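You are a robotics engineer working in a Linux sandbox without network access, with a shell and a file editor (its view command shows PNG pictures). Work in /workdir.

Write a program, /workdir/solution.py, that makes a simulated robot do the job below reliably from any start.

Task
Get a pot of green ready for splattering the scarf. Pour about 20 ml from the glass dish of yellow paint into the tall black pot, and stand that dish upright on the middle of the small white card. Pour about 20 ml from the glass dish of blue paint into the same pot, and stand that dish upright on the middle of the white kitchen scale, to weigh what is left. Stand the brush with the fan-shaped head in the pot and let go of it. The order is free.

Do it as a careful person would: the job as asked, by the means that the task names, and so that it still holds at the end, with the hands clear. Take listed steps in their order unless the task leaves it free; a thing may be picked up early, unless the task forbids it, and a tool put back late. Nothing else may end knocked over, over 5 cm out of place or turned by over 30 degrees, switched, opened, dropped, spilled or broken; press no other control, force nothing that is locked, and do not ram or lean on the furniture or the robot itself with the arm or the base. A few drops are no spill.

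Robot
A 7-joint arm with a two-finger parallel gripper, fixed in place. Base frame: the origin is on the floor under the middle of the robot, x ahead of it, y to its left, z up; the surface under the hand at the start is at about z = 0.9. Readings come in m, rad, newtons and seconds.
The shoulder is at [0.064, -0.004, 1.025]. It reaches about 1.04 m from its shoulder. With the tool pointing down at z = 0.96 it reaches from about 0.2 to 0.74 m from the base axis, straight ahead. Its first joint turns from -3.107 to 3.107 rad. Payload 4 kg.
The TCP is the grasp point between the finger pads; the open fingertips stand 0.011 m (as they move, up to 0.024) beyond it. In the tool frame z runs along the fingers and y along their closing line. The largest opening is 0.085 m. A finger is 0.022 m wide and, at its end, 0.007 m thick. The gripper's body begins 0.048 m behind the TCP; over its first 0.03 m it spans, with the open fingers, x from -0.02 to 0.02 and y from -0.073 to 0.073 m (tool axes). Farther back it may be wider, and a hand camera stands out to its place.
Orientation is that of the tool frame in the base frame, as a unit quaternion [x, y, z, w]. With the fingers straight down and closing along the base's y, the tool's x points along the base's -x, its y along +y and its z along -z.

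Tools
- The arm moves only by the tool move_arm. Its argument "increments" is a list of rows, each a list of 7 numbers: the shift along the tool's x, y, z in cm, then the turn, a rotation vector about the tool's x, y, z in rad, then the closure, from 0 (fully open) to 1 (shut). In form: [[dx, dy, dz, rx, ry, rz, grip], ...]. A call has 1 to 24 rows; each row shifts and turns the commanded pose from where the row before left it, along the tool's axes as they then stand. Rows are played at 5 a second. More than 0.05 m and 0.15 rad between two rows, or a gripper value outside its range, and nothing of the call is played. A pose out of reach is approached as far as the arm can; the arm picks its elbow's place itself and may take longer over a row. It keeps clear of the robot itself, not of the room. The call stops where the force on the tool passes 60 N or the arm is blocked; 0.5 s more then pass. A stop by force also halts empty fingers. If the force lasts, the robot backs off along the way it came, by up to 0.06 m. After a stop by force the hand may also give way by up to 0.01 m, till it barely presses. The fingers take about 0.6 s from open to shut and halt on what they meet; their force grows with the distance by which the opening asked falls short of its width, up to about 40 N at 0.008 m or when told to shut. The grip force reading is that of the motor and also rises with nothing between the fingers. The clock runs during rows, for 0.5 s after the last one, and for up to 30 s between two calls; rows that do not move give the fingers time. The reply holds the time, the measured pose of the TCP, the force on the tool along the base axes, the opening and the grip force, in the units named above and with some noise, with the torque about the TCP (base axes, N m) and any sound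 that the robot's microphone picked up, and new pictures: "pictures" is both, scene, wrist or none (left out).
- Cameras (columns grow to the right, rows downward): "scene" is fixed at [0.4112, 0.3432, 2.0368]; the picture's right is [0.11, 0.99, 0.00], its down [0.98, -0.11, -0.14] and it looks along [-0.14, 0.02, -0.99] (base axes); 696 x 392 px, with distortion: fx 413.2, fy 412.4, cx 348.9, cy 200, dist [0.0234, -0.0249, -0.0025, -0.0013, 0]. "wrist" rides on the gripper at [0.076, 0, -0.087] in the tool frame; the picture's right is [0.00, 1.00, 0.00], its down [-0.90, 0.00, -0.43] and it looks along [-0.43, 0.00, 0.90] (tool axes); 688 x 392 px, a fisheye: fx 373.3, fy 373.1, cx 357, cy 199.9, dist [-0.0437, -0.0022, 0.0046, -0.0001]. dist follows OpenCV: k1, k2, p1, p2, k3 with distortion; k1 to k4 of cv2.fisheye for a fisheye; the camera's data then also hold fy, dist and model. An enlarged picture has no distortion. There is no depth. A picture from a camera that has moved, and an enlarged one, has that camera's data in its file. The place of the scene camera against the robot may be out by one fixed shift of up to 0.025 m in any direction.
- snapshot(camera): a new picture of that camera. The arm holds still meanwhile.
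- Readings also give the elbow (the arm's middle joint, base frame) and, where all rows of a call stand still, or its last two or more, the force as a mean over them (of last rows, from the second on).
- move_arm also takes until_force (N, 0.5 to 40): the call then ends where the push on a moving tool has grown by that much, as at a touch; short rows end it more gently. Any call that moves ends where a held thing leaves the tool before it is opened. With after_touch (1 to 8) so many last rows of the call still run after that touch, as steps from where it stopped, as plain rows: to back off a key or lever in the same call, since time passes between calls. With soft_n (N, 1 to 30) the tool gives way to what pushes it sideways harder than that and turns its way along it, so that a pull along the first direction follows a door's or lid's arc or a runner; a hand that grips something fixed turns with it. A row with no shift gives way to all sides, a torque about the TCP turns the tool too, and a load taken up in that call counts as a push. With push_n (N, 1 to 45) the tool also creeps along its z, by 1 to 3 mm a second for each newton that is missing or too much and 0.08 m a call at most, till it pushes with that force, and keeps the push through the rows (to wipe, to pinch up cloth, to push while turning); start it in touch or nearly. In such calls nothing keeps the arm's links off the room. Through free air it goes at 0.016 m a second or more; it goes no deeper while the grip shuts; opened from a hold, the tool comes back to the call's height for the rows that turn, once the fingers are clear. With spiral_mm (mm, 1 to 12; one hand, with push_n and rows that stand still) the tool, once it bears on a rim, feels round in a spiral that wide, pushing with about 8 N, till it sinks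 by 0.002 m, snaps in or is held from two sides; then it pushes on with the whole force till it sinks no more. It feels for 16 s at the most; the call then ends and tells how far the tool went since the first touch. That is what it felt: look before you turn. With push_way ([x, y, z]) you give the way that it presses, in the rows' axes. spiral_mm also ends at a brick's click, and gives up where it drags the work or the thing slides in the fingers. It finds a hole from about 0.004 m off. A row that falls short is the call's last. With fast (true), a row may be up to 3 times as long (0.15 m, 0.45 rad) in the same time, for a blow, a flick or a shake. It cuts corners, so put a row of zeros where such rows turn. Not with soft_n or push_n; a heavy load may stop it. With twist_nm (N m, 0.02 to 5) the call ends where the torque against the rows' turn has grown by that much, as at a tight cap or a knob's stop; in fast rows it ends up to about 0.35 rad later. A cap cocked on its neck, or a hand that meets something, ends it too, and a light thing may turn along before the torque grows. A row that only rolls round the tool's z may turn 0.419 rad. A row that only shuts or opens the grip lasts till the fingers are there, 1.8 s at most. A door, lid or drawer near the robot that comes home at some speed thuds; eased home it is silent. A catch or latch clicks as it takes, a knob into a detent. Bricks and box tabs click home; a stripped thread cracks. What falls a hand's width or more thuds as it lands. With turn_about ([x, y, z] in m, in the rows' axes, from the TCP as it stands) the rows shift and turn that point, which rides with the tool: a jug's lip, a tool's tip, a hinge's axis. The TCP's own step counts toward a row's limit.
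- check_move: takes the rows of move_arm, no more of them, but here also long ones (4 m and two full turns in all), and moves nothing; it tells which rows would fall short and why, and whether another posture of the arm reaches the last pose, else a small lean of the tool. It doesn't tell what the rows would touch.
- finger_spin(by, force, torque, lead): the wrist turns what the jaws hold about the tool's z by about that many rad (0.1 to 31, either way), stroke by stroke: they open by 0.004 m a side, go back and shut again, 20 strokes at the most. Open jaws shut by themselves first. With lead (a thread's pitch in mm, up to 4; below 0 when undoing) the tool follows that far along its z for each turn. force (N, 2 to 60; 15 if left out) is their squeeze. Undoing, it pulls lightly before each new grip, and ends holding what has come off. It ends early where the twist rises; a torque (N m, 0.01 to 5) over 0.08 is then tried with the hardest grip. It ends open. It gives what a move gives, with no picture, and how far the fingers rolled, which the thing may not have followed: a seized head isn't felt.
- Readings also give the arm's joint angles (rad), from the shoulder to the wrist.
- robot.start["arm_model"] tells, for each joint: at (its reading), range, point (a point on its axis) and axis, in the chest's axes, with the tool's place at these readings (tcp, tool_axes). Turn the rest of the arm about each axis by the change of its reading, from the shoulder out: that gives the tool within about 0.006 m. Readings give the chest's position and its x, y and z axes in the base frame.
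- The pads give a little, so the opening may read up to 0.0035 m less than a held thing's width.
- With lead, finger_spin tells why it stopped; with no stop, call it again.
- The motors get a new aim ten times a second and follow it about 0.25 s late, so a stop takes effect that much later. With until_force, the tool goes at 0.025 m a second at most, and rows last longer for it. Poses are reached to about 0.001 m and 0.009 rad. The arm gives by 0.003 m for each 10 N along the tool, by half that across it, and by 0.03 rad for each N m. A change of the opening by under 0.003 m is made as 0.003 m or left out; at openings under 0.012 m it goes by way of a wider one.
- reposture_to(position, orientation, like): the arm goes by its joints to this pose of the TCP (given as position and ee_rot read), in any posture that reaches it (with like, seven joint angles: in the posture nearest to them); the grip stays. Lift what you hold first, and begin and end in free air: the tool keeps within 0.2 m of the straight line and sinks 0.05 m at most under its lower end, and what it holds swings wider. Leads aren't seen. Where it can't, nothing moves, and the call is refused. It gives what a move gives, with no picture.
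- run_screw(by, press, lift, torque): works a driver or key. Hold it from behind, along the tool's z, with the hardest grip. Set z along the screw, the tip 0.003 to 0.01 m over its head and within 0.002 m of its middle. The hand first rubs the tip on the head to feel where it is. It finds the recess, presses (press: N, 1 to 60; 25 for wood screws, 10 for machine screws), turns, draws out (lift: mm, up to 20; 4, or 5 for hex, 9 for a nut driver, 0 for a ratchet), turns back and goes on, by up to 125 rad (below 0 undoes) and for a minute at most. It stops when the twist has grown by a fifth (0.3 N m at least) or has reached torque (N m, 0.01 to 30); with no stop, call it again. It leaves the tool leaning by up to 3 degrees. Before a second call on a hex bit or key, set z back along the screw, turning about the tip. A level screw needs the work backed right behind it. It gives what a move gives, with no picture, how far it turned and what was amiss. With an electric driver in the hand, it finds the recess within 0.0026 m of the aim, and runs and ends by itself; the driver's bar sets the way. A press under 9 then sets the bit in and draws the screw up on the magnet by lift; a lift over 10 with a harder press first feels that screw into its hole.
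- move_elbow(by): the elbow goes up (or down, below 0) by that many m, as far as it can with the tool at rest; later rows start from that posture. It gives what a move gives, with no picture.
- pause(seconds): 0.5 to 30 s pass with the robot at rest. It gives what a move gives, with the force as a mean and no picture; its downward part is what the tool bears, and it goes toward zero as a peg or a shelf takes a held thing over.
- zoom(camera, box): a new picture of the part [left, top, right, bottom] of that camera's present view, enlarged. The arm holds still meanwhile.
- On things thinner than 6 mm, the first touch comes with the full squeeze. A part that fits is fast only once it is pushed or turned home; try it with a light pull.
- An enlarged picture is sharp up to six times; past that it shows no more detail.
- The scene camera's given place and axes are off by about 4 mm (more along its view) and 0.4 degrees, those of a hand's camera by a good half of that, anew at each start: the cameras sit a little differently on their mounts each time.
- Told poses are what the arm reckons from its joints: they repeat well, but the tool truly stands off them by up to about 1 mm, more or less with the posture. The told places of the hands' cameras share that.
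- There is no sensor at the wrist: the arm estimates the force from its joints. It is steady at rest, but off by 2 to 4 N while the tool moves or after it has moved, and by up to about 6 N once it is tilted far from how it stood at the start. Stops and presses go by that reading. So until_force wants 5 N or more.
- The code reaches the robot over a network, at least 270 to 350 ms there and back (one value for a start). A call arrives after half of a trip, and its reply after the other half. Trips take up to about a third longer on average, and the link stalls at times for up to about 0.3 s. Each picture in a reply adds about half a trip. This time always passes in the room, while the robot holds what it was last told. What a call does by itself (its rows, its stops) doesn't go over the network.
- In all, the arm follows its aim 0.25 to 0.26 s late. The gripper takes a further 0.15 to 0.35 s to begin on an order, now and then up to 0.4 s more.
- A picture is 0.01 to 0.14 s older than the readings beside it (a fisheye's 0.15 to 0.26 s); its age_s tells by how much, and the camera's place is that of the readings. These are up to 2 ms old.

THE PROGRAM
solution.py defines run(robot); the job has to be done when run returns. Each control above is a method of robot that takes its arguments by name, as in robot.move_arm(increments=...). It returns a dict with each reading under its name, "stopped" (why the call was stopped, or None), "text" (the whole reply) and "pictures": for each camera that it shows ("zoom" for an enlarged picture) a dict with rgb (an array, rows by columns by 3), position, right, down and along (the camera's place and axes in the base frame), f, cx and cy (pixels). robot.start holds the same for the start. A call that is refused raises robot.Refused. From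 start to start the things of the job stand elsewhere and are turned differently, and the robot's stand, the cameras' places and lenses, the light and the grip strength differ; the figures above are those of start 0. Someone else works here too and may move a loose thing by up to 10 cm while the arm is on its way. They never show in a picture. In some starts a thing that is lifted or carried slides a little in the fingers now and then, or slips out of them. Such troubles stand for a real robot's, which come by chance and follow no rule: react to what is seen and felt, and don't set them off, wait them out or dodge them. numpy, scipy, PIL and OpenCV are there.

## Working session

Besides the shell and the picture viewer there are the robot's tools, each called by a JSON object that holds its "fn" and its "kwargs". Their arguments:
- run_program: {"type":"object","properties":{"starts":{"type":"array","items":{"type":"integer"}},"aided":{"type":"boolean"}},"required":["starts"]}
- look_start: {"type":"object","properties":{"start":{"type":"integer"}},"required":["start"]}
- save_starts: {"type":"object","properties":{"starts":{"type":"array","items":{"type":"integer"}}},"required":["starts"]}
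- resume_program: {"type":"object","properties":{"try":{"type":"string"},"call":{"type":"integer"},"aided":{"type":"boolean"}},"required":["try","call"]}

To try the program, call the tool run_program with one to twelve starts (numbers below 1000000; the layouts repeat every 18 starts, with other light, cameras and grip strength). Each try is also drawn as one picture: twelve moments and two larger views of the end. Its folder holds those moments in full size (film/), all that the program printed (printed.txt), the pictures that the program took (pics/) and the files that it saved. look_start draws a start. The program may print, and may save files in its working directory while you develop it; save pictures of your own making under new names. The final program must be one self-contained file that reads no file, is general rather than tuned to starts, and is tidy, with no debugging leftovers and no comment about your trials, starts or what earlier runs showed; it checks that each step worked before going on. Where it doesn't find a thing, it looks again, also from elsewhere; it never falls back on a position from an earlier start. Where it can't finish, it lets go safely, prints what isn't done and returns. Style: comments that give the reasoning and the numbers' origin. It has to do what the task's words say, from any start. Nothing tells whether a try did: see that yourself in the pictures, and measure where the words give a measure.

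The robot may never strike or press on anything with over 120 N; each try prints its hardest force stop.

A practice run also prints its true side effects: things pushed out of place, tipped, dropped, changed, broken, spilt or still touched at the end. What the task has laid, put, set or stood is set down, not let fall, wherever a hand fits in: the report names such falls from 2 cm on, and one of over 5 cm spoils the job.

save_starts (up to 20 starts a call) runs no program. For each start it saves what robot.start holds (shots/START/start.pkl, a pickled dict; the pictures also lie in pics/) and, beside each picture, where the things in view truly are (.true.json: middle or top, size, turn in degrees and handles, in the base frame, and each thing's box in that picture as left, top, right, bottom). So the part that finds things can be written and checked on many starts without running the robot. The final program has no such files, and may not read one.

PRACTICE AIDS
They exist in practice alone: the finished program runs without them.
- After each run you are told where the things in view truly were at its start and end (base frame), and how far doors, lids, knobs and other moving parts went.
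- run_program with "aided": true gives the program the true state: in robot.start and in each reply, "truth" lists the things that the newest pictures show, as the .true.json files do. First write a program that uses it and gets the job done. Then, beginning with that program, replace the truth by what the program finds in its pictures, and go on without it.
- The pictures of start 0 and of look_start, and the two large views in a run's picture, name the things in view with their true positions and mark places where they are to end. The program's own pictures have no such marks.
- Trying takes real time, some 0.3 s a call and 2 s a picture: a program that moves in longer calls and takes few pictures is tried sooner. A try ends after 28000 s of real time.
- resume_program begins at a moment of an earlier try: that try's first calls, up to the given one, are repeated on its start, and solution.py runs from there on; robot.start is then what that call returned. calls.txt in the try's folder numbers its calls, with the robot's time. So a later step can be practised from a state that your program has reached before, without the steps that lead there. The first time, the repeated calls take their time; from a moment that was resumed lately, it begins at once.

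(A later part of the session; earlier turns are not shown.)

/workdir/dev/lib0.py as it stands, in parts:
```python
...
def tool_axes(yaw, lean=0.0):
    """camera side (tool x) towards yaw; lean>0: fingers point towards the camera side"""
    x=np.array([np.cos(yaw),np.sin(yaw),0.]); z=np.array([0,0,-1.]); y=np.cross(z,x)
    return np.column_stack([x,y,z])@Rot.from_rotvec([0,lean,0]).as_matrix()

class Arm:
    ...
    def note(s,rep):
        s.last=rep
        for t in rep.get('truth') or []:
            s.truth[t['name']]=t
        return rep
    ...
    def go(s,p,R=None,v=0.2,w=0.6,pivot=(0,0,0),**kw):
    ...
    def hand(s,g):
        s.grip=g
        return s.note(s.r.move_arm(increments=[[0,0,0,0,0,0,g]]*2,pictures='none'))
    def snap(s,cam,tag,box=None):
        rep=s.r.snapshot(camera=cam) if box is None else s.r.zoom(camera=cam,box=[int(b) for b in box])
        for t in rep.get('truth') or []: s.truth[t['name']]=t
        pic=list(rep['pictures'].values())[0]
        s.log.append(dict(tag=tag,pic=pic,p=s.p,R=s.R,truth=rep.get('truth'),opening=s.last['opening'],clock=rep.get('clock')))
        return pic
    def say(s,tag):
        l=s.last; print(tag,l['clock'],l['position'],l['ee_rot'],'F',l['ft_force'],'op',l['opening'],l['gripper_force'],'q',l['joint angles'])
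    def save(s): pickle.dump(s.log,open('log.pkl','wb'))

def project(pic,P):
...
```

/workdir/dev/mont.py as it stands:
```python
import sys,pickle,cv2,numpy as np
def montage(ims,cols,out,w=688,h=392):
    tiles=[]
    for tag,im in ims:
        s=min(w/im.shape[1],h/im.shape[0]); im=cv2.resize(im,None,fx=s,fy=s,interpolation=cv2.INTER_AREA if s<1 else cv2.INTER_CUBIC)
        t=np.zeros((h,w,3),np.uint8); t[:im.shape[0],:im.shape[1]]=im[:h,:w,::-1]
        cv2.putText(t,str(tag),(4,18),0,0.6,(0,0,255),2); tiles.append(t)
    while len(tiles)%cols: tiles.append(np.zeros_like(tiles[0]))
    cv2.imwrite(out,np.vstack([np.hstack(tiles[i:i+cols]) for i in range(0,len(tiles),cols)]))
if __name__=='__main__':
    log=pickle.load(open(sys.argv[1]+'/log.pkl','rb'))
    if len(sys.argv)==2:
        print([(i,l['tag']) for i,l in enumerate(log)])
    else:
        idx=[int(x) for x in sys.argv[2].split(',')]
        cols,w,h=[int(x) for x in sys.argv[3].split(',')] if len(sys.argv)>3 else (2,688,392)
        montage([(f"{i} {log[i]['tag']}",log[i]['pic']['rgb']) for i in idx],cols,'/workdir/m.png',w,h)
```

{"fn": "run_program", "kwargs": {"starts": [2,4], "aided": true}}

```text
start 2: the program ran to its end; ended at 512 s after 191 calls; force stops 0; side effects: blue dish was dropped, not set down; picture: runs/003_start2/film.png
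truly, at the start (base frame, m): yellow paint dish middle [0.472, 0.321, 0.918], turned -87.0 degrees; brush pot middle [0.365, 0.386, 0.962], turned 132.0 degrees; blank gift card middle [0.487, 0.067, 0.9], turned -63.0 degrees; blue paint dish middle [0.3, 0.503, 0.918], turned 158.0 degrees; kitchen scale pan top [0.126, 0.578, 0.918], turned -45.0 degrees; fan brush middle [0.299, 0.274, 0.904], turned -65.0 degrees
truly, at the end (base frame, m): yellow paint dish middle [0.486, 0.067, 0.919], turned -126.0 degrees; brush pot middle [0.365, 0.386, 0.962], turned 132.0 degrees; blank gift card middle [0.487, 0.067, 0.9], turned -63.0 degrees; blue paint dish middle [0.287, 0.507, 0.918], turned 164.0 degrees; kitchen scale pan top [0.126, 0.578, 0.918], turned -45.0 degrees; fan brush middle [0.299, 0.274, 0.904], turned -65.0 degrees; kitchen scale middle [0.113, 0.566, 0.909], turned -45.0 degrees; kitchen scale tare button middle [0.091, 0.466, 0.919], slid to -0.0 (shut 0.0, open 0.002); black paint dish middle [0.344, 0.805, 0.918], turned 75.0 degrees; bottle cap middle [0.252, 0.926, 0.988], turned -57.0 degrees; water glass middle [0.119, 0.975, 0.98], turned -45.0 degrees; bottle cap middle [0.235, 0.984, 0.988], turned -25.0 degrees; paint bottle middle [0.235, 0.984, 0.947], turned -25.0 degrees
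truly, parts that move: kitchen scale tare button slides from 0 (shut) to 2 (open) mm: -0 at the start, -0 to -0 on the way, -0 at the end
72, 1.0846] [0.24, 0.96, -0.036, 0.142] F [-0.8, -0.3, 1.0] op 0.0 27.5 q [0.738, 0.466, -0.482, 1.225, 0.503, 1.536, 1.445]
{'name': 'blue paint dish', 'centre': [0.287, 0.507, 0.918], 'size': [0.069, 0.069, 0.036], 'yaw': 164.0, 'tilt': 0, 'foot_top_z': [0.9, 0.936]}
stopped stopped in row 8: the force on the tool changed by as much as was asked; the commanded pose now lies on the row's line, as far along as the tool got
set 402.7 [0.126, 0.5772, 0.9442] [-0.169, 0.97, -0.032, -0.172] F [0.8, -0.6, 1.6] op 0.0 27.8 q [1.063, 0.984, -0.726, 0.84, 0.258, 1.595, 1.915]
{'name': 'blue paint dish', 'centre': [0.287, 0.507, 0.918], 'size': [0.069, 0.069, 0.036], 'yaw': 164.0, 'tilt': 0, 'foot_top_z': [0.9, 0.936]}
tilt 426.7 [0.3903, 0.3732, 1.0882] [0.237, 0.952, -0.048, 0.189] F [2.0, 0.8, 0.0] op 0.0 27.2 q [0.794, 0.468, -0.487, 1.244, 0.599, 1.553, 1.377]
tilt 432.5 [0.3903, 0.3732, 1.0882] [0.237, 0.952, -0.048, 0.188] F [2.1, 0.9, 0.0] op 0.0 27.9 q [0.794, 0.468, -0.487, 1.244, 0.599, 1.553, 1.377]
{'name': 'blue paint dish', 'centre': [0.287, 0.507, 0.918], 'size': [0.069, 0.069, 0.036], 'yaw': 164.0, 'tilt': 0, 'foot_top_z': [0.9, 0.936]}
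stopped stopped in row 7: the force on the tool changed by as much as was asked; the commanded pose now lies on the row's line, as far along as the tool got
set 450.8 [0.126, 0.5785, 0.9443] [-0.17, 0.97, -0.03, -0.174] F [1.0, 0.8, 1.3] op 0.0 27.7 q [1.058, 0.991, -0.745, 0.836, 0.272, 1.597, 1.911]
{'name': 'blue paint dish', 'centre': [0.287, 0.507, 0.918], 'size': [0.069, 0.069, 0.036], 'yaw': 164.0, 'tilt': 0, 'foot_top_z': [0.9, 0.936]}
tilt 475.5 [0.3884, 0.3734, 1.092] [0.235, 0.937, -0.062, 0.25] F [0.8, 1.1, 0.5] op 0.0 30.1 q [0.876, 0.471, -0.475, 1.281, 0.712, 1.578, 1.286]
tilt 481.4 [0.3884, 0.3734, 1.092] [0.235, 0.937, -0.062, 0.25] F [0.8, 1.0, 0.6] op 0.0 30.7 q [0.876, 0.471, -0.475, 1.281, 0.712, 1.578, 1.286]
{'name': 'blue paint dish', 'centre': [0.287, 0.507, 0.918], 'size': [0.069, 0.069, 0.036], 'yaw': 164.0, 'tilt': 0, 'foot_top_z': [0.9, 0.936]}
stopped stopped in row 7: the force on the tool changed by as much as was asked; the commanded pose now lies on the row's line, as far along as the tool got
set 500.4 [0.1257, 0.5777, 0.9444] [-0.17, 0.97, -0.03, -0.169] F [1.0, -0.8, 1.5] op 0.0 27.8 q [1.056, 0.988, -0.754, 0.845, 0.284, 1.592, 1.904]
{'name': 'blue paint dish', 'centre': [0.287, 0.507, 0.918], 'size': [0.069, 0.069, 0.036], 'yaw': 164.0, 'tilt': 0, 'foot_top_z': [0.9, 0.936]}

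start 4: the program ran to its end; ended at 517 s after 192 calls; force stops 0; side effects: spilled 45 ml or g; blue dish is still touched; something was spilt; picture: runs/003_start4/film.png
truly, at the start (base frame, m): yellow paint dish middle [0.576, -0.085, 0.918], turned 83.0 degrees; brush pot middle [0.57, 0.035, 0.962], turned -22.0 degrees; blank gift card middle [0.503, -0.264, 0.9], turned 139.0 degrees; blue paint dish middle [0.583, 0.182, 0.918], turned 175.0 degrees; kitchen scale pan top [0.498, 0.37, 0.918], turned -90.0 degrees; fan brush middle [0.405, 0.047, 0.904], turned 100.0 degrees
truly, at the end (base frame, m): yellow paint dish middle [0.492, -0.292, 0.919], turned 92.0 degrees; brush pot middle [0.503, -0.016, 0.962], turned -24.0 degrees; blank gift card middle [0.503, -0.264, 0.9], turned 139.0 degrees; blue paint dish middle [0.497, 0.371, 1.076], turned -40.0 degrees; kitchen scale pan top [0.498, 0.37, 0.918], turned -90.0 degrees; fan brush middle [0.405, 0.047, 0.904], turned 100.0 degrees; kitchen scale middle [0.48, 0.37, 0.909], turned -90.0 degrees; kitchen scale tare button middle [0.394, 0.315, 0.919], slid to -0.0 (shut 0.0, open 0.002); black paint dish middle [0.812, 0.375, 0.918], turned 30.0 degrees; water glass middle [0.774, 0.655, 0.98], turned -90.0 degrees
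truly, parts that move: kitchen scale tare button slides from 0 (shut) to 2 (open) mm: -0 at the start, -0 to -0 on the way, -0 at the end
 [-0.9, 0.6, -0.5] op 0.0659 32.4 q [-0.098, 0.522, -0.522, 1.147, 0.548, 1.573, 1.438]
tilt 388.4 [0.5777, 0.0061, 1.0852] [0.607, 0.78, -0.092, 0.118] F [-1.7, 0.8, 0.1] op 0.0659 32.8 q [-0.096, 0.522, -0.522, 1.147, 0.548, 1.574, 1.438]
{'name': 'blue paint dish', 'centre': [0.578, 0.004, 1.081], 'size': [0.069, 0.069, 0.036], 'yaw': -94.0, 'tilt': 37, 'foot_top_z': [1.042, 1.121]}
stopped stopped in row 10: the force on the tool changed by as much as was asked; the commanded pose now lies on the row's line, as far along as the tool got
set 407.2 [0.4988, 0.3701, 0.9405] [0.213, 0.962, 0.038, -0.169] F [0.6, 1.0, -0.1] op 0.0659 32.5 q [0.269, 0.969, -0.77, 0.915, 0.283, 1.545, 1.873]
{'name': 'blue paint dish', 'centre': [0.498, 0.37, 0.936], 'size': [0.069, 0.069, 0.036], 'yaw': -40.0, 'tilt': 0, 'foot_top_z': [0.918, 0.954]}
tilt 430.9 [0.5761, 0.0074, 1.0883] [0.603, 0.772, -0.123, 0.157] F [-2.0, -0.2, -0.9] op 0.0659 32.5 q [-0.017, 0.511, -0.478, 1.178, 0.623, 1.578, 1.381]
tilt 436.7 [0.5761, 0.0074, 1.0884] [0.603, 0.772, -0.123, 0.157] F [-2.0, -0.1, -0.9] op 0.0659 32.6 q [-0.017, 0.511, -0.478, 1.176, 0.623, 1.578, 1.381]
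{'name': 'blue paint dish', 'centre': [0.577, 0.005, 1.085], 'size': [0.069, 0.069, 0.036], 'yaw': -96.0, 'tilt': 43, 'foot_top_z': [1.043, 1.127]}
stopped stopped in row 8: the force on the tool changed by as much as was asked; the commanded pose now lies on the row's line, as far along as the tool got
set 455.6 [0.498, 0.3695, 0.9398] [0.213, 0.962, 0.036, -0.168] F [0.3, 1.2, -0.1] op 0.0659 32.3 q [0.267, 0.976, -0.787, 0.915, 0.3, 1.55, 1.862]
{'name': 'blue paint dish', 'centre': [0.497, 0.37, 0.936], 'size': [0.069, 0.069, 0.036], 'yaw': -40.0, 'tilt': 0, 'foot_top_z': [0.918, 0.954]}
tilt 480.7 [0.5765, 0.01, 1.0929] [0.597, 0.76, -0.156, 0.205] F [-2.6, -0.3, -1.1] op 0.0659 32.8 q [0.056, 0.517, -0.466, 1.208, 0.73, 1.599, 1.299]
tilt 486.5 [0.5765, 0.01, 1.0928] [0.597, 0.76, -0.156, 0.205] F [-2.6, -0.2, -1.0] op 0.0659 31.7 q [0.056, 0.517, -0.466, 1.208, 0.73, 1.599, 1.299]
{'name': 'blue paint dish', 'centre': [0.576, 0.011, 1.093], 'size': [0.069, 0.069, 0.036], 'yaw': -99.0, 'tilt': 49, 'foot_top_z': [1.049, 1.137]}
set 506.1 [0.4979, 0.37, 0.9381] [0.214, 0.962, 0.036, -0.168] F [-1.3, 0.8, 1.5] op 0.0659 32.9 q [0.267, 0.974, -0.784, 0.92, 0.297, 1.541, 1.861]
{'name': 'blue paint dish', 'centre': [0.498, 0.37, 0.936], 'size': [0.069, 0.069, 0.036], 'yaw': -40.0, 'tilt': 0, 'foot_top_z': [0.918, 0.954]}
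```

```bash
cd /workdir/dev; python3 mont.py ../runs/003_start2; grep -v stopped ../runs/003_start2/printed.txt | cut -c1-175 | head -34; sed -n '95,112p' ../runs/003_start2/calls.txt | cut -c1-200; python3 - <<'EOF'
import pickle
for r in (2,4):
  log=pickle.load(open(f'../runs/003_start{r}/log.pkl','rb'))
  prev={}
  for i,l in enumerate(log):
    for t in l['truth'] or []:
        if t['name'] in('brush pot','blank gift card','fan brush') or (r==2 and t['name']=='blue paint dish'):
            if prev.get(t['name'])!=t['centre']: print(r,i,l['tag'],l['clock'],t['name'],t['centre'])
            prev[t['name']]=t['centre']
EOF
python3 mont.py ../runs/003_start2 1,6,8,12,16,20,24,10,14 3,460,460
```

```text
[(0, 'side'), (1, 'sidez'), (2, 'high'), (3, 'hover'), (4, 'hoverz'), (5, 'grip'), (6, 'gripz'), (7, 'w0'), (8, 'w0z'), (9, 'tilt28'), (10, 'back28'), (11, 'w28'), (12, 'w28z'), (13, 'tilt34'), (14, 'back34'), (15, 'w34'), (16, 'w34z'), (17, 'tilt40'), (18, 'back40'), (19, 'w40'), (20, 'w40z'), (21, 'tilt46'), (22, 'back46'), (23, 'w46'), (24, 'w46z'), (25, 'high'), (26, 'hover'), (27, 'hoverz'), (28, 'grip'), (29, 'gripz'), (30, 'w0'), (31, 'w0z'), (32, 'tilt31'), (33, 'back31'), (34, 'w31'), (35, 'w31z'), (36, 'tilt37'), (37, 'back37'), (38, 'w37'), (39, 'w37z'), (40, 'tilt43'), (41, 'back43'), (42, 'w43'), (43, 'w43z'), (44, 'tilt50'), (45, 'back50'), (46, 'w50'), (47, 'w50z')]
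side 20.6 [0.5068, 0.2538, 0.9551] [0.777, -0.467, -0.363, -0.216] F [-1.6, -0.4, -2.4] op 0.0852 0.0 q [-0.192, 0.848, -0.517, 1.347, -0.466, 1.318, -1.115]
set 59.4 [0.1262, 0.5774, 0.9406] [-0.172, 0.969, -0.029, -0.172] F [0.9, -0.1, -0.8] op 0.0676 35.7 q [0.967, 1.122, -1.196, 0.843, 0.648, 1.672, 1.733]
{'name': 'yellow paint dish', 'centre': [0.127, 0.578, 0.936], 'size': [0.069, 0.069, 0.036], 'yaw': 71.0, 'tilt': 0, 'foot_top_z': [0.918, 0.954]}
tilt 80.0 [0.3917, 0.3724, 1.0794] [0.242, 0.968, -0.019, 0.068] F [0.1, 0.5, -0.6] op 0.066 33.5 q [0.442, 0.588, -0.941, 1.176, 0.602, 1.62, 1.372]
tilt 85.8 [0.3918, 0.3722, 1.0794] [0.243, 0.967, -0.019, 0.067] F [0.2, 0.3, -0.5] op 0.066 33.9 q [0.44, 0.588, -0.941, 1.176, 0.602, 1.62, 1.372]
{'name': 'yellow paint dish', 'centre': [0.394, 0.371, 1.074], 'size': [0.069, 0.069, 0.036], 'yaw': 22.0, 'tilt': 30, 'foot_top_z': [1.034, 1.114]}
set 103.5 [0.1259, 0.578, 0.9423] [-0.172, 0.97, -0.03, -0.172] F [1.1, -0.2, 0.8] op 0.066 34.1 q [0.991, 1.075, -1.052, 0.838, 0.527, 1.642, 1.789]
{'name': 'yellow paint dish', 'centre': [0.126, 0.578, 0.936], 'size': [0.069, 0.069, 0.036], 'yaw': 66.0, 'tilt': 0, 'foot_top_z': [0.918, 0.954]}
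tilt 125.0 [0.3922, 0.3725, 1.083] [0.239, 0.964, -0.029, 0.114] F [0.2, 0.0, -0.5] op 0.066 37.6 q [0.529, 0.548, -0.841, 1.201, 0.628, 1.606, 1.358]
tilt 130.8 [0.3922, 0.3725, 1.083] [0.239, 0.964, -0.029, 0.114] F [0.3, 0.0, -0.5] op 0.066 37.2 q [0.529, 0.548, -0.841, 1.201, 0.628, 1.606, 1.358]
{'name': 'yellow paint dish', 'centre': [0.394, 0.372, 1.078], 'size': [0.069, 0.069, 0.036], 'yaw': 23.0, 'tilt': 35, 'foot_top_z': [1.035, 1.121]}
set 149.0 [0.1253, 0.5776, 0.9382] [-0.174, 0.969, -0.031, -0.173] F [0.0, -1.1, 2.9] op 0.066 36.6 q [1.004, 1.059, -0.981, 0.843, 0.468, 1.623, 1.822]
{'name': 'yellow paint dish', 'centre': [0.125, 0.578, 0.936], 'size': [0.069, 0.069, 0.036], 'yaw': 65.0, 'tilt': 0, 'foot_top_z': [0.918, 0.954]}
tilt 173.3 [0.3901, 0.3715, 1.0866] [0.242, 0.955, -0.042, 0.168] F [1.0, 0.0, -1.6] op 0.066 37.6 q [0.623, 0.522, -0.77, 1.234, 0.691, 1.611, 1.304]
tilt 179.1 [0.3901, 0.3715, 1.0866] [0.242, 0.955, -0.042, 0.168] F [1.0, 0.1, -1.5] op 0.066 37.6 q [0.623, 0.524, -0.77, 1.234, 0.691, 1.611, 1.304]
{'name': 'yellow paint dish', 'centre': [0.39, 0.372, 1.087], 'size': [0.069, 0.069, 0.036], 'yaw': 24.0, 'tilt': 40, 'foot_top_z': [1.042, 1.132]}
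set 197.9 [0.1259, 0.5779, 0.9387] [-0.172, 0.969, -0.028, -0.172] F [1.6, -1.2, 2.7] op 0.066 37.6 q [0.998, 1.054, -0.981, 0.853, 0.468, 1.613, 1.817]
{'name': 'yellow paint dish', 'centre': [0.126, 0.578, 0.936], 'size': [0.069, 0.069, 0.036], 'yaw': 65.0, 'tilt': 0, 'foot_top_z': [0.918, 0.954]}
tilt 222.7 [0.389, 0.3734, 1.09] [0.236, 0.946, -0.057, 0.216] F [2.3, -0.1, -0.5] op 0.0652 34.8 q [0.707, 0.524, -0.728, 1.248, 0.766, 1.639, 1.258]
tilt 228.5 [0.389, 0.3735, 1.09] [0.236, 0.946, -0.057, 0.216] F [2.5, -0.1, -0.6] op 0.0652 35.0 q [0.707, 0.524, -0.728, 1.248, 0.766, 1.639, 1.258]
{'name': 'yellow paint dish', 'centre': [0.385, 0.376, 1.096], 'size': [0.069, 0.069, 0.036], 'yaw': 28.0, 'tilt': 48, 'foot_top_z': [1.048, 1.144]}
set 247.9 [0.1255, 0.5771, 0.9384] [-0.17, 0.97, -0.03, -0.169] F [1.0, -1.8, 4.0] op 0.0652 34.5 q [1.007, 1.042, -0.942, 0.857, 0.44, 1.606, 1.824]
{'name': 'yellow paint dish', 'centre': [0.128, 0.578, 0.936], 'size': [0.069, 0.069, 0.036], 'yaw': 65.0, 'tilt': 0, 'foot_top_z': [0.918, 0.954]}
card 277.1 [0.4867, 0.0672, 0.9207] [0.982, 0.078, 0.173, -0.014] F [-0.7, 0.4, 0.4] op 0.0656 37.5 q [-0.054, 0.26, -0.25, 2.098, 0.162, 0.447, -0.15]
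set 311.0 [0.126, 0.5773, 0.9442] [-0.173, 0.969, -0.032, -0.171] F [0.0, 0.3, 0.2] op 0.0 30.3 q [0.981, 1.103, -1.143, 0.827, 0.604, 1.676, 1.756]
{'name': 'blue paint dish', 'centre': [0.287, 0.507, 0.918], 'size': [0.069, 0.069, 0.036], 'yaw': 164.0, 'tilt': 0, 'foot_top_z': [0.9, 0.936]}
tilt 332.2 [0.3926, 0.3718, 1.0809] [0.241, 0.966, -0.021, 0.094] F [0.3, 1.0, 2.0] op 0.0 28.0 q [0.497, 0.546, -0.845, 1.201, 0.588, 1.588, 1.384]
tilt 338.1 [0.3926, 0.3719, 1.0807] [0.241, 0.966, -0.021, 0.094] F [0.4, 1.2, 2.0] op 0.0 27.9 q [0.497, 0.548, -0.845, 1.201, 0.588, 1.587, 1.384]
{'name': 'blue paint dish', 'centre': [0.287, 0.507, 0.918], 'size': [0.069, 0.069, 0.036], 'yaw': 164.0, 'tilt': 0, 'foot_top_z': [0.9, 0.936]}
set 355.8 [0.1258, 0.5782, 0.9443] [-0.171, 0.97, -0.028, -0.172] F [0.8, 0.1, 1.4] op 0.0 28.1 q [1.004, 1.047, -0.972, 0.841, 0.457, 1.625, 1.82]
{'name': 'blue paint dish', 'centre': [0.287, 0.507, 0.918], 'size': [0.069, 0.069, 0.036], 'yaw': 164.0, 'tilt': 0, 'foot_top_z': [0.9, 0.936]}
tilt 378.7 [0.3912, 0.372, 1.0845] [0.24, 0.96, -0.036, 0.142] F [-0.9, -0.2, 1.0] op 0.0 27.7 q [0.738, 0.466, -0.482, 1.225, 0.503, 1.536, 1.445]
tilt 384.5 [0.3912, 0.372, 1.0846] [0.24, 0.96, -0.036, 0.142] F [-0.8, -0.3, 1.0] op 0.0 27.5 q [0.738, 0.466, -0.482, 1.225, 0.503, 1.536, 1.445]
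{'name': 'blue paint dish', 'centre': [0.287, 0.507, 0.918], 'size': [0.069, 0.069, 0.036], 'yaw': 164.0, 'tilt': 0, 'foot_top_z': [0.9, 0.936]}
95 256.0 s move_arm
96 259.2 s move_arm
97 265.0 s move_arm
98 266.4 s move_arm
99 270.9 s move_arm
100 274.1 s move_arm
101 277.1 s move_arm
102 278.7 s move_arm
103 281.2 s move_arm
104 285.8 s move_arm
105 286.2 s snapshot
106 288.4 s move_arm
107 288.7 s snapshot
108 289.2 s zoom
109 290.8 s move_arm
110 292.8 s move_arm
111 294.9 s move_arm
112 296.8 s pause
2 0 side None brush pot [0.365, 0.386, 0.962]
2 0 side None blank gift card [0.487, 0.067, 0.9]
2 0 side None blue paint dish [0.3, 0.503, 0.918]
2 0 side None fan brush [0.299, 0.274, 0.904]
2 28 grip None blue paint dish [0.301, 0.503, 0.918]
2 30 w0 None blue paint dish [0.287, 0.507, 0.918]
4 0 side None brush pot [0.57, 0.035, 0.962]
4 0 side None blank gift card [0.503, -0.264, 0.9]
4 0 side None fan brush [0.405, 0.047, 0.904]
4 9 tilt28 None brush pot [0.503, -0.016, 0.962]
```

View /workdir/m.png

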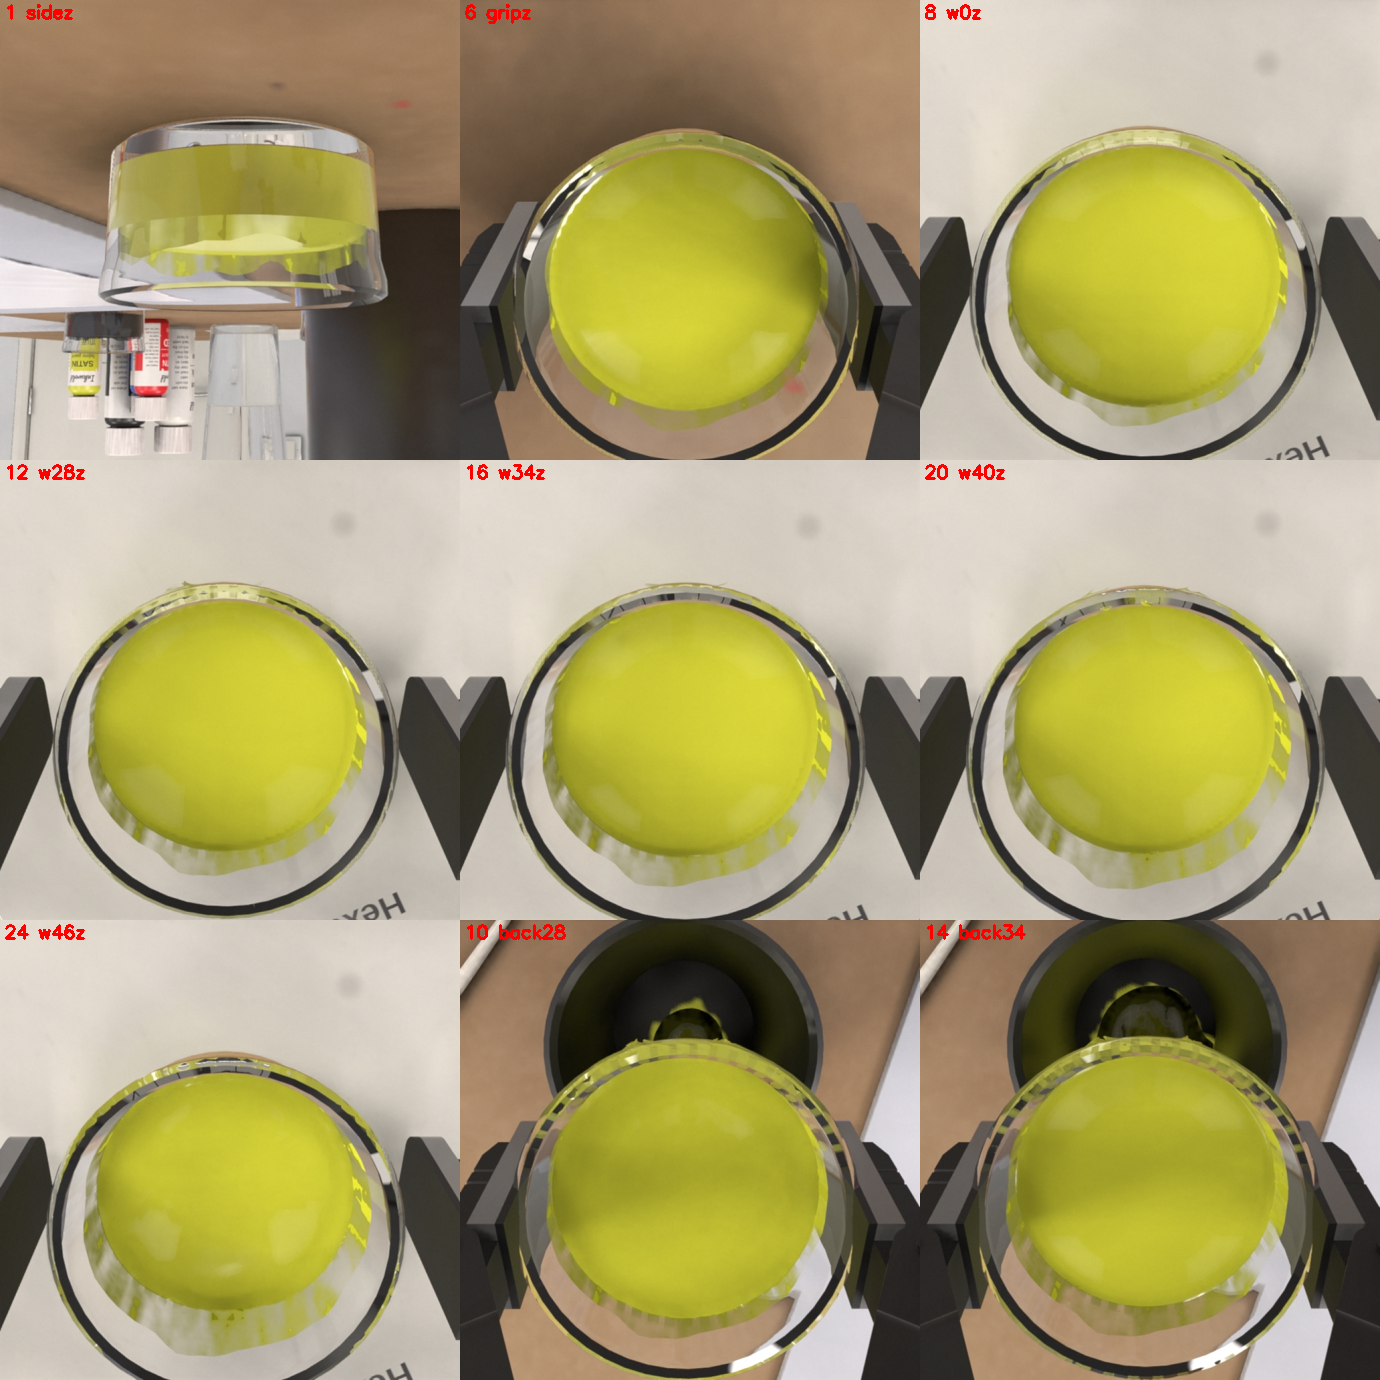

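```bash
cd /workdir/dev; python3 - <<'EOF'
import pickle,cv2,numpy as np
from mont import montage
ims=[]
for r,idx in ((2,(7,11,15,19,23)),(4,(7,11,15,19,23,30,34,38,42,46))):
  log=pickle.load(open(f'../runs/003_start{r}/log.pkl','rb'))
  for i in idx: ims.append((f"{r} {i} {log[i]['tag']}",log[i]['pic']['rgb'][:150,120:420]))
montage(ims,5,'../m.png',270,135)
EOF
cp ../m.png ../m2.png; python3 mont.py ../runs/003_start2 9,13,17,21,28,30; sed -n '112,120p' ../runs/003_start2/calls.txt
```

```text
112 296.8 s pause
113 297.1 s snapshot
114 297.6 s zoom
115 300.8 s move_arm
116 305.8 s move_arm
117 308.8 s move_arm
118 311.0 s move_arm
119 313.0 s move_arm
120 315.9 s pause
```

View /workdir/m2.png

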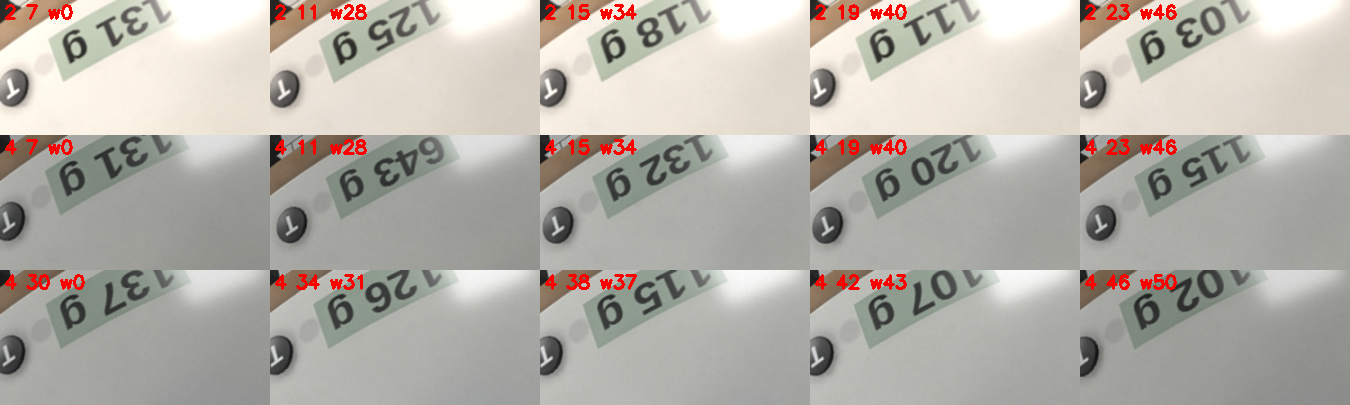

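View /workdir/m.png

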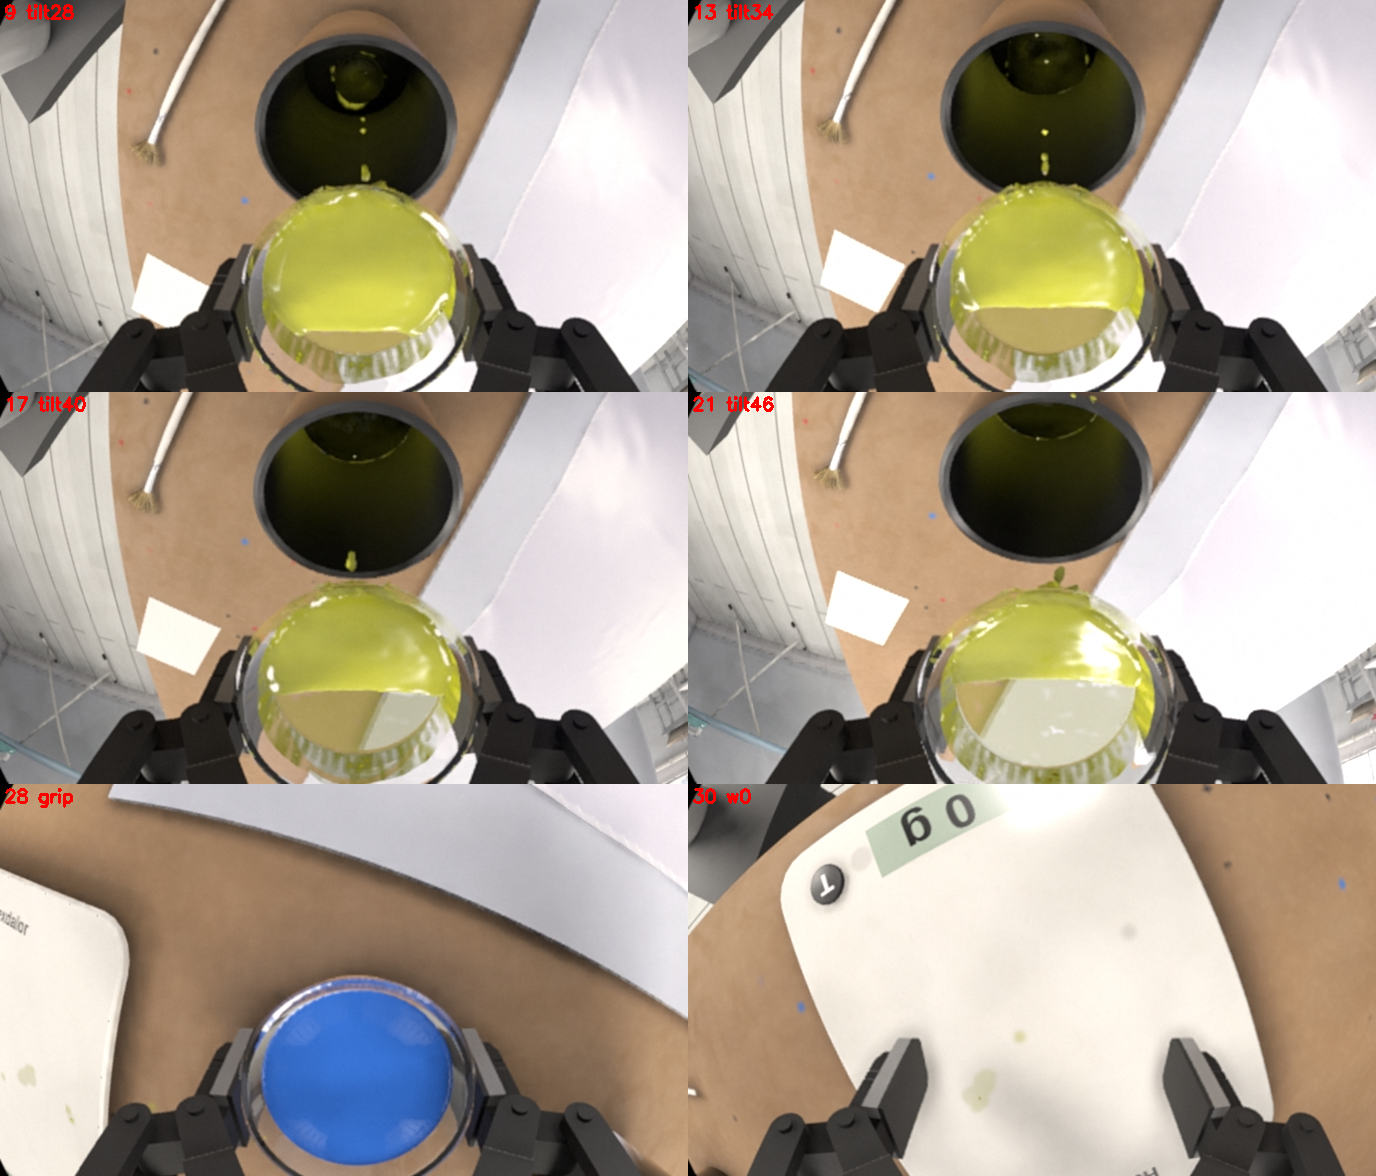

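```bash
cd /workdir/dev; grep -v stopped ../runs/003_start4/printed.txt | cut -c1-150 | sed 's/.size.: .0.069, 0.069, 0.036.,//' | head -36; python3 mont.py ../runs/003_start4 5,7,9,11,13,15,17,19,21 3,460,262
```

```text
side 21.3 [0.551, -0.1561, 0.955] [-0.524, 0.738, 0.244, 0.347] F [1.8, 0.5, -0.9] op 0.085 0.1 q [-0.579, 0.789, 0.307, 1.375, -0.946, 1.597, -0.777]
set 59.6 [0.4985, 0.3702, 0.9415] [0.211, 0.962, 0.035, -0.168] F [1.4, 1.0, -0.2] op 0.0679 31.4 q [0.351, 0.918, -0.527, 0.908, 0.098, 1.539, 1.977]
{'name': 'yellow paint dish', 'centre': [0.499, 0.37, 0.936],  'yaw': -108.0, 'tilt': 0, 'foot_top_z': [0.918, 0.954]}
tilt 79.5 [0.5778, 0.0053, 1.0779] [0.615, 0.785, -0.043, 0.055] F [-0.3, 0.5, -0.2] op 0.0 24.6 q [-0.063, 0.503, -0.279, 1.119, 0.272, 1.531, 1.618]
tilt 85.3 [0.578, 0.0052, 1.0791] [0.616, 0.785, -0.043, 0.055] F [0.2, 0.7, 0.3] op 0.0 24.3 q [-0.063, 0.503, -0.279, 1.115, 0.272, 1.534, 1.618]
{'name': 'yellow paint dish', 'centre': [0.5, 0.371, 0.936],  'yaw': -101.0, 'tilt': 0, 'foot_top_z': [0.918, 0.954]}
set 102.7 [0.4982, 0.3701, 0.9509] [0.214, 0.961, 0.037, -0.17] F [0.6, 1.1, 0.2] op 0.0 23.3 q [0.332, 0.92, -0.581, 0.894, 0.131, 1.559, 1.951]
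{'name': 'yellow paint dish', 'centre': [0.504, 0.372, 0.936],  'yaw': -101.0, 'tilt': 0, 'foot_top_z': [0.918, 0.954]}
tilt 132.0 [0.5778, 0.0053, 1.0828] [0.613, 0.781, -0.075, 0.094] F [-0.8, 0.6, 0.2] op 0.0331 15.5 q [-0.017, 0.497, -0.305, 1.134, 0.386, 1.538, 1.5
tilt 137.8 [0.5778, 0.0053, 1.0828] [0.613, 0.781, -0.075, 0.094] F [-0.8, 0.6, 0.2] op 0.0331 15.4 q [-0.019, 0.497, -0.305, 1.134, 0.386, 1.538, 1.5
{'name': 'yellow paint dish', 'centre': [0.511, 0.384, 0.936],  'yaw': -83.0, 'tilt': 0, 'foot_top_z': [0.918, 0.954]}
set 155.4 [0.4987, 0.3697, 0.9511] [0.209, 0.962, 0.042, -0.17] F [-0.4, 1.4, -0.1] op 0.0331 15.7 q [0.314, 0.927, -0.621, 0.897, 0.155, 1.555, 1.948
{'name': 'yellow paint dish', 'centre': [0.513, 0.393, 0.936],  'yaw': -94.0, 'tilt': 0, 'foot_top_z': [0.918, 0.954]}
tilt 179.3 [0.5767, 0.006, 1.0863] [0.609, 0.774, -0.108, 0.136] F [-0.7, -0.7, -1.0] op 0.0062 32.7 q [0.035, 0.492, -0.321, 1.164, 0.497, 1.543, 1.4
tilt 185.1 [0.5768, 0.0059, 1.0865] [0.609, 0.774, -0.108, 0.136] F [-0.7, -0.8, -0.9] op 0.0062 32.3 q [0.033, 0.492, -0.321, 1.164, 0.497, 1.543, 1.
{'name': 'yellow paint dish', 'centre': [0.608, 0.006, 1.07],  'yaw': -139.0, 'tilt': 34, 'foot_top_z': [1.028, 1.113]}
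set 203.4 [0.4982, 0.3701, 0.9548] [0.216, 0.962, 0.046, -0.16] F [-0.2, -0.1, 0.7] op 0.0062 32.3 q [0.302, 0.909, -0.648, 0.925, 0.178, 1.529, 1.92]
{'name': 'yellow paint dish', 'centre': [0.507, 0.399, 0.936],  'yaw': -81.0, 'tilt': 0, 'foot_top_z': [0.918, 0.954]}
tilt 227.6 [0.5775, 0.0083, 1.09] [0.601, 0.767, -0.14, 0.175] F [-1.3, 0.9, -1.0] op 0.0059 31.4 q [0.096, 0.501, -0.321, 1.182, 0.599, 1.562, 1.396]
tilt 233.4 [0.5774, 0.0082, 1.0901] [0.601, 0.767, -0.14, 0.175] F [-1.3, 0.8, -1.1] op 0.0059 32.3 q [0.096, 0.499, -0.321, 1.182, 0.599, 1.562, 1.39
{'name': 'yellow paint dish', 'centre': [0.609, 0.005, 1.072],  'yaw': -138.0, 'tilt': 37, 'foot_top_z': [1.029, 1.116]}
set 252.2 [0.5, 0.3705, 0.9611] [0.212, 0.964, 0.051, -0.155] F [0.3, -0.4, 2.3] op 0.0055 31.3 q [0.295, 0.904, -0.667, 0.923, 0.192, 1.531, 1.92]
{'name': 'yellow paint dish', 'centre': [0.507, 0.401, 0.936],  'yaw': -79.0, 'tilt': 0, 'foot_top_z': [0.918, 0.954]}
card 279.7 [0.5049, -0.264, 0.9442] [0.948, -0.263, 0.173, 0.048] F [-2.2, 0.8, 1.2] op 0.0062 32.8 q [-0.469, 0.37, 0.091, 1.824, -0.063, 0.59, 0.052
set 314.1 [0.4983, 0.3698, 0.9408] [0.209, 0.963, 0.037, -0.169] F [0.6, -0.1, 0.1] op 0.0679 32.7 q [0.267, 0.976, -0.791, 0.909, 0.302, 1.555, 1.869
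{'name': 'blue paint dish', 'centre': [0.499, 0.37, 0.936],  'yaw': -48.0, 'tilt': 0, 'foot_top_z': [0.918, 0.954]}
tilt 335.5 [0.5778, 0.0058, 1.0805] [0.612, 0.785, -0.06, 0.075] F [-1.3, 1.4, -1.2] op 0.0659 27.4 q [-0.173, 0.539, -0.559, 1.119, 0.466, 1.573, 1.4
tilt 341.3 [0.5778, 0.0057, 1.0806] [0.612, 0.785, -0.06, 0.075] F [-1.3, 1.4, -1.1] op 0.0659 27.4 q [-0.173, 0.539, -0.559, 1.119, 0.466, 1.573, 1.4
{'name': 'blue paint dish', 'centre': [0.579, 0.003, 1.077],  'yaw': -93.0, 'tilt': 30, 'foot_top_z': [1.04, 1.114]}
set 359.5 [0.4985, 0.3701, 0.9402] [0.211, 0.962, 0.037, -0.167] F [0.4, 0.2, 0.7] op 0.0659 26.6 q [0.271, 0.972, -0.777, 0.913, 0.293, 1.548, 1.869]
{'name': 'blue paint dish', 'centre': [0.498, 0.37, 0.936],  'yaw': -40.0, 'tilt': 0, 'foot_top_z': [0.918, 0.954]}
tilt 382.6 [0.5778, 0.0061, 1.0855] [0.608, 0.78, -0.091, 0.117] F [-0.9, 0.6, -0.5] op 0.0659 32.4 q [-0.098, 0.522, -0.522, 1.147, 0.548, 1.573, 1.4
tilt 388.4 [0.5777, 0.0061, 1.0852] [0.607, 0.78, -0.092, 0.118] F [-1.7, 0.8, 0.1] op 0.0659 32.8 q [-0.096, 0.522, -0.522, 1.147, 0.548, 1.574, 1.43
{'name': 'blue paint dish', 'centre': [0.578, 0.004, 1.081],  'yaw': -94.0, 'tilt': 37, 'foot_top_z': [1.042, 1.121]}
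set 407.2 [0.4988, 0.3701, 0.9405] [0.213, 0.962, 0.038, -0.169] F [0.6, 1.0, -0.1] op 0.0659 32.5 q [0.269, 0.969, -0.77, 0.915, 0.283, 1.545, 1.873]
{'name': 'blue paint dish', 'centre': [0.498, 0.37, 0.936],  'yaw': -40.0, 'tilt': 0, 'foot_top_z': [0.918, 0.954]}
```

View /workdir/m.png

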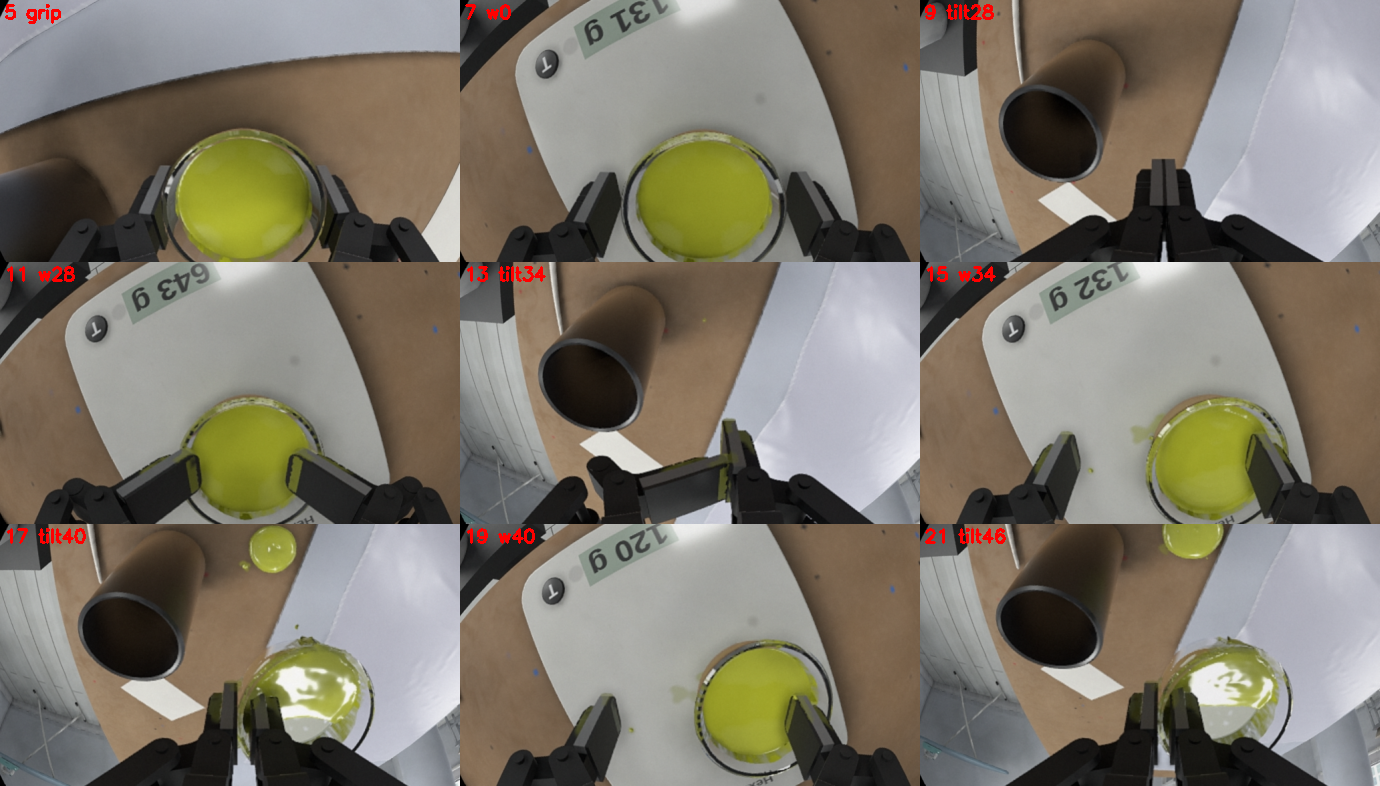

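```bash
cd /workdir/dev; grep -h stopped ../runs/003_start*/printed.txt | cut -c1-140 | sed 's/row [0-9]*/row N/' | sort | uniq -c; cat > e3.py <<'EOF'
def box_about(pic,P,w):
    u,v=project(pic,P)[0]; h=w
    return [max(0,u-w/2),max(0,v-h/2),min(688,u+w/2),min(392,v+h/2)]
def run(robot):
    A=Arm(robot)
    try: body(robot,A)
    finally: A.save()
def body(robot,A):
    pot=np.array(A.truth['brush pot']['centre']); b=np.array(A.truth['fan brush']['centre']); by=np.radians(A.truth['fan brush']['yaw'])
    print(A.truth['fan brush'])
    # hand outline
    P=np.array([0.42,0.36,1.45])
    R=np.column_stack([[1,0,0],[0,0,-1],[0,1,0]]).astype(float)
    A.note(robot.reposture_to(position=list(P),orientation=list(Rot.from_matrix(R).as_quat()),like=[0.0,0.3,0,1.4,-1.5,1.5,0])); A.say('h1')
    s=A.snap('scene','h1'); A.snap('scene','h1z',box_about(s,P-[0,0.1,0],220))
    R2=R@Rot.from_rotvec([0,0,np.pi/2]).as_matrix()
    A.go(P,R2); A.say('h2'); A.snap('scene','h2z',box_about(s,P-[0,0.1,0],220))
    L=np.radians(20)
    az=np.arctan2(b[1],b[0]-0.064)
    A.note(robot.reposture_to(position=[b[0],b[1],1.1],orientation=list(Rot.from_matrix(tool_axes(az,L)).as_quat()),like=[az,0.4,0,1.2,0,1.2,0])); A.say('look')
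    pic=A.snap('wrist','brush'); A.snap('wrist','brushz',box_about(pic,b,260))
    f=np.array([np.cos(by),np.sin(by),0]); L=np.radians(12)
    g=b-0.060*f
    R=tool_axes(by,L)
    A.grip=0.6
    A.go([g[0],g[1],1.08],R); A.say('over'); pic=A.snap('wrist','over')
    tip=np.array([0,0,0.023])
    A.go([g[0],g[1],0.92],R,pivot=tip,v=0.12); pic=A.snap('wrist','low'); A.say('low')
    rep=A.go([g[0],g[1],0.896],R,pivot=tip,v=0.008,until_force=9); A.say('touch')
    A.note(robot.pause(seconds=1)); A.say('touch')
    A.go(A.p+[0,0,0.003],v=0.02); A.note(robot.pause(seconds=1)); A.say('off')
    A.hand(1.0); A.say('grip'); A.snap('wrist','grip'); print(A.truth['fan brush'])
    A.go(A.p+[0,0,0.2],v=0.12); A.say('up'); A.snap('wrist','up'); print(A.truth['fan brush'])
    azp=np.arctan2(pot[1],pot[0]-0.064); yaw=azp-np.radians(90); f=np.array([np.cos(yaw),np.sin(yaw),0])
    head=tip+np.array([0,0,-0.004])+0.1545*np.array([np.cos(L),0,np.sin(L)])
    A.go(np.array([pot[0],pot[1],1.22]),tool_axes(yaw,L),pivot=tip)
    Ri=tool_axes(yaw,L-np.radians(78))
    A.go(np.array([pot[0],pot[1],1.22])-0.035*f,Ri,pivot=tip); A.say('turned'); print(A.p+A.R@head)
    A.snap('wrist','turned'); s=A.snap('scene','turned'); print(A.truth['fan brush'])
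    A.go(np.array([pot[0],pot[1],1.035])-0.008*f,Ri,pivot=head,v=0.1); A.snap('wrist','mouth')
    A.go(np.array([pot[0],pot[1],0.97])+0.006*f,Ri,pivot=head,v=0.06); A.snap('wrist','half'); print(A.truth['fan brush'])
    A.go(np.array([pot[0],pot[1],0.925])+0.016*f,Ri,pivot=head,v=0.06)
    A.go(np.array([pot[0],pot[1],0.9])+0.02*f,Ri,pivot=head,v=0.01,until_force=8); A.say('bottom'); print(A.p+A.R@head)
    A.snap('wrist','bottom'); print(A.truth['fan brush']); A.snap('scene','bottomz',box_about(s,pot,130))
    A.hand(0.3); A.note(robot.pause(seconds=1)); A.snap('wrist','free'); print(A.truth['fan brush'])
    A.go(A.p-0.08*A.R[:,2],v=0.08); A.snap('wrist','back'); print(A.truth['fan brush'])
    A.go(np.array([pot[0],pot[1],1.2])-0.04*f,tool_axes(yaw,np.radians(20))); A.snap('wrist','above'); print(A.truth['fan brush'])
EOF
cat lib0.py e3.py > ../solution.py
```

```text
      3 stopped stopped in row N: the force on the tool changed by as much as was asked; the commanded pose now lies on the row's line, as far alon
     15 stopped stopped in row N: the force on the tool changed by as much as was asked; the commanded pose now lies on the row's line, as far along
      3 stopped stopped in row N: the held thing left the tool; the commanded pose is now the measured one
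```

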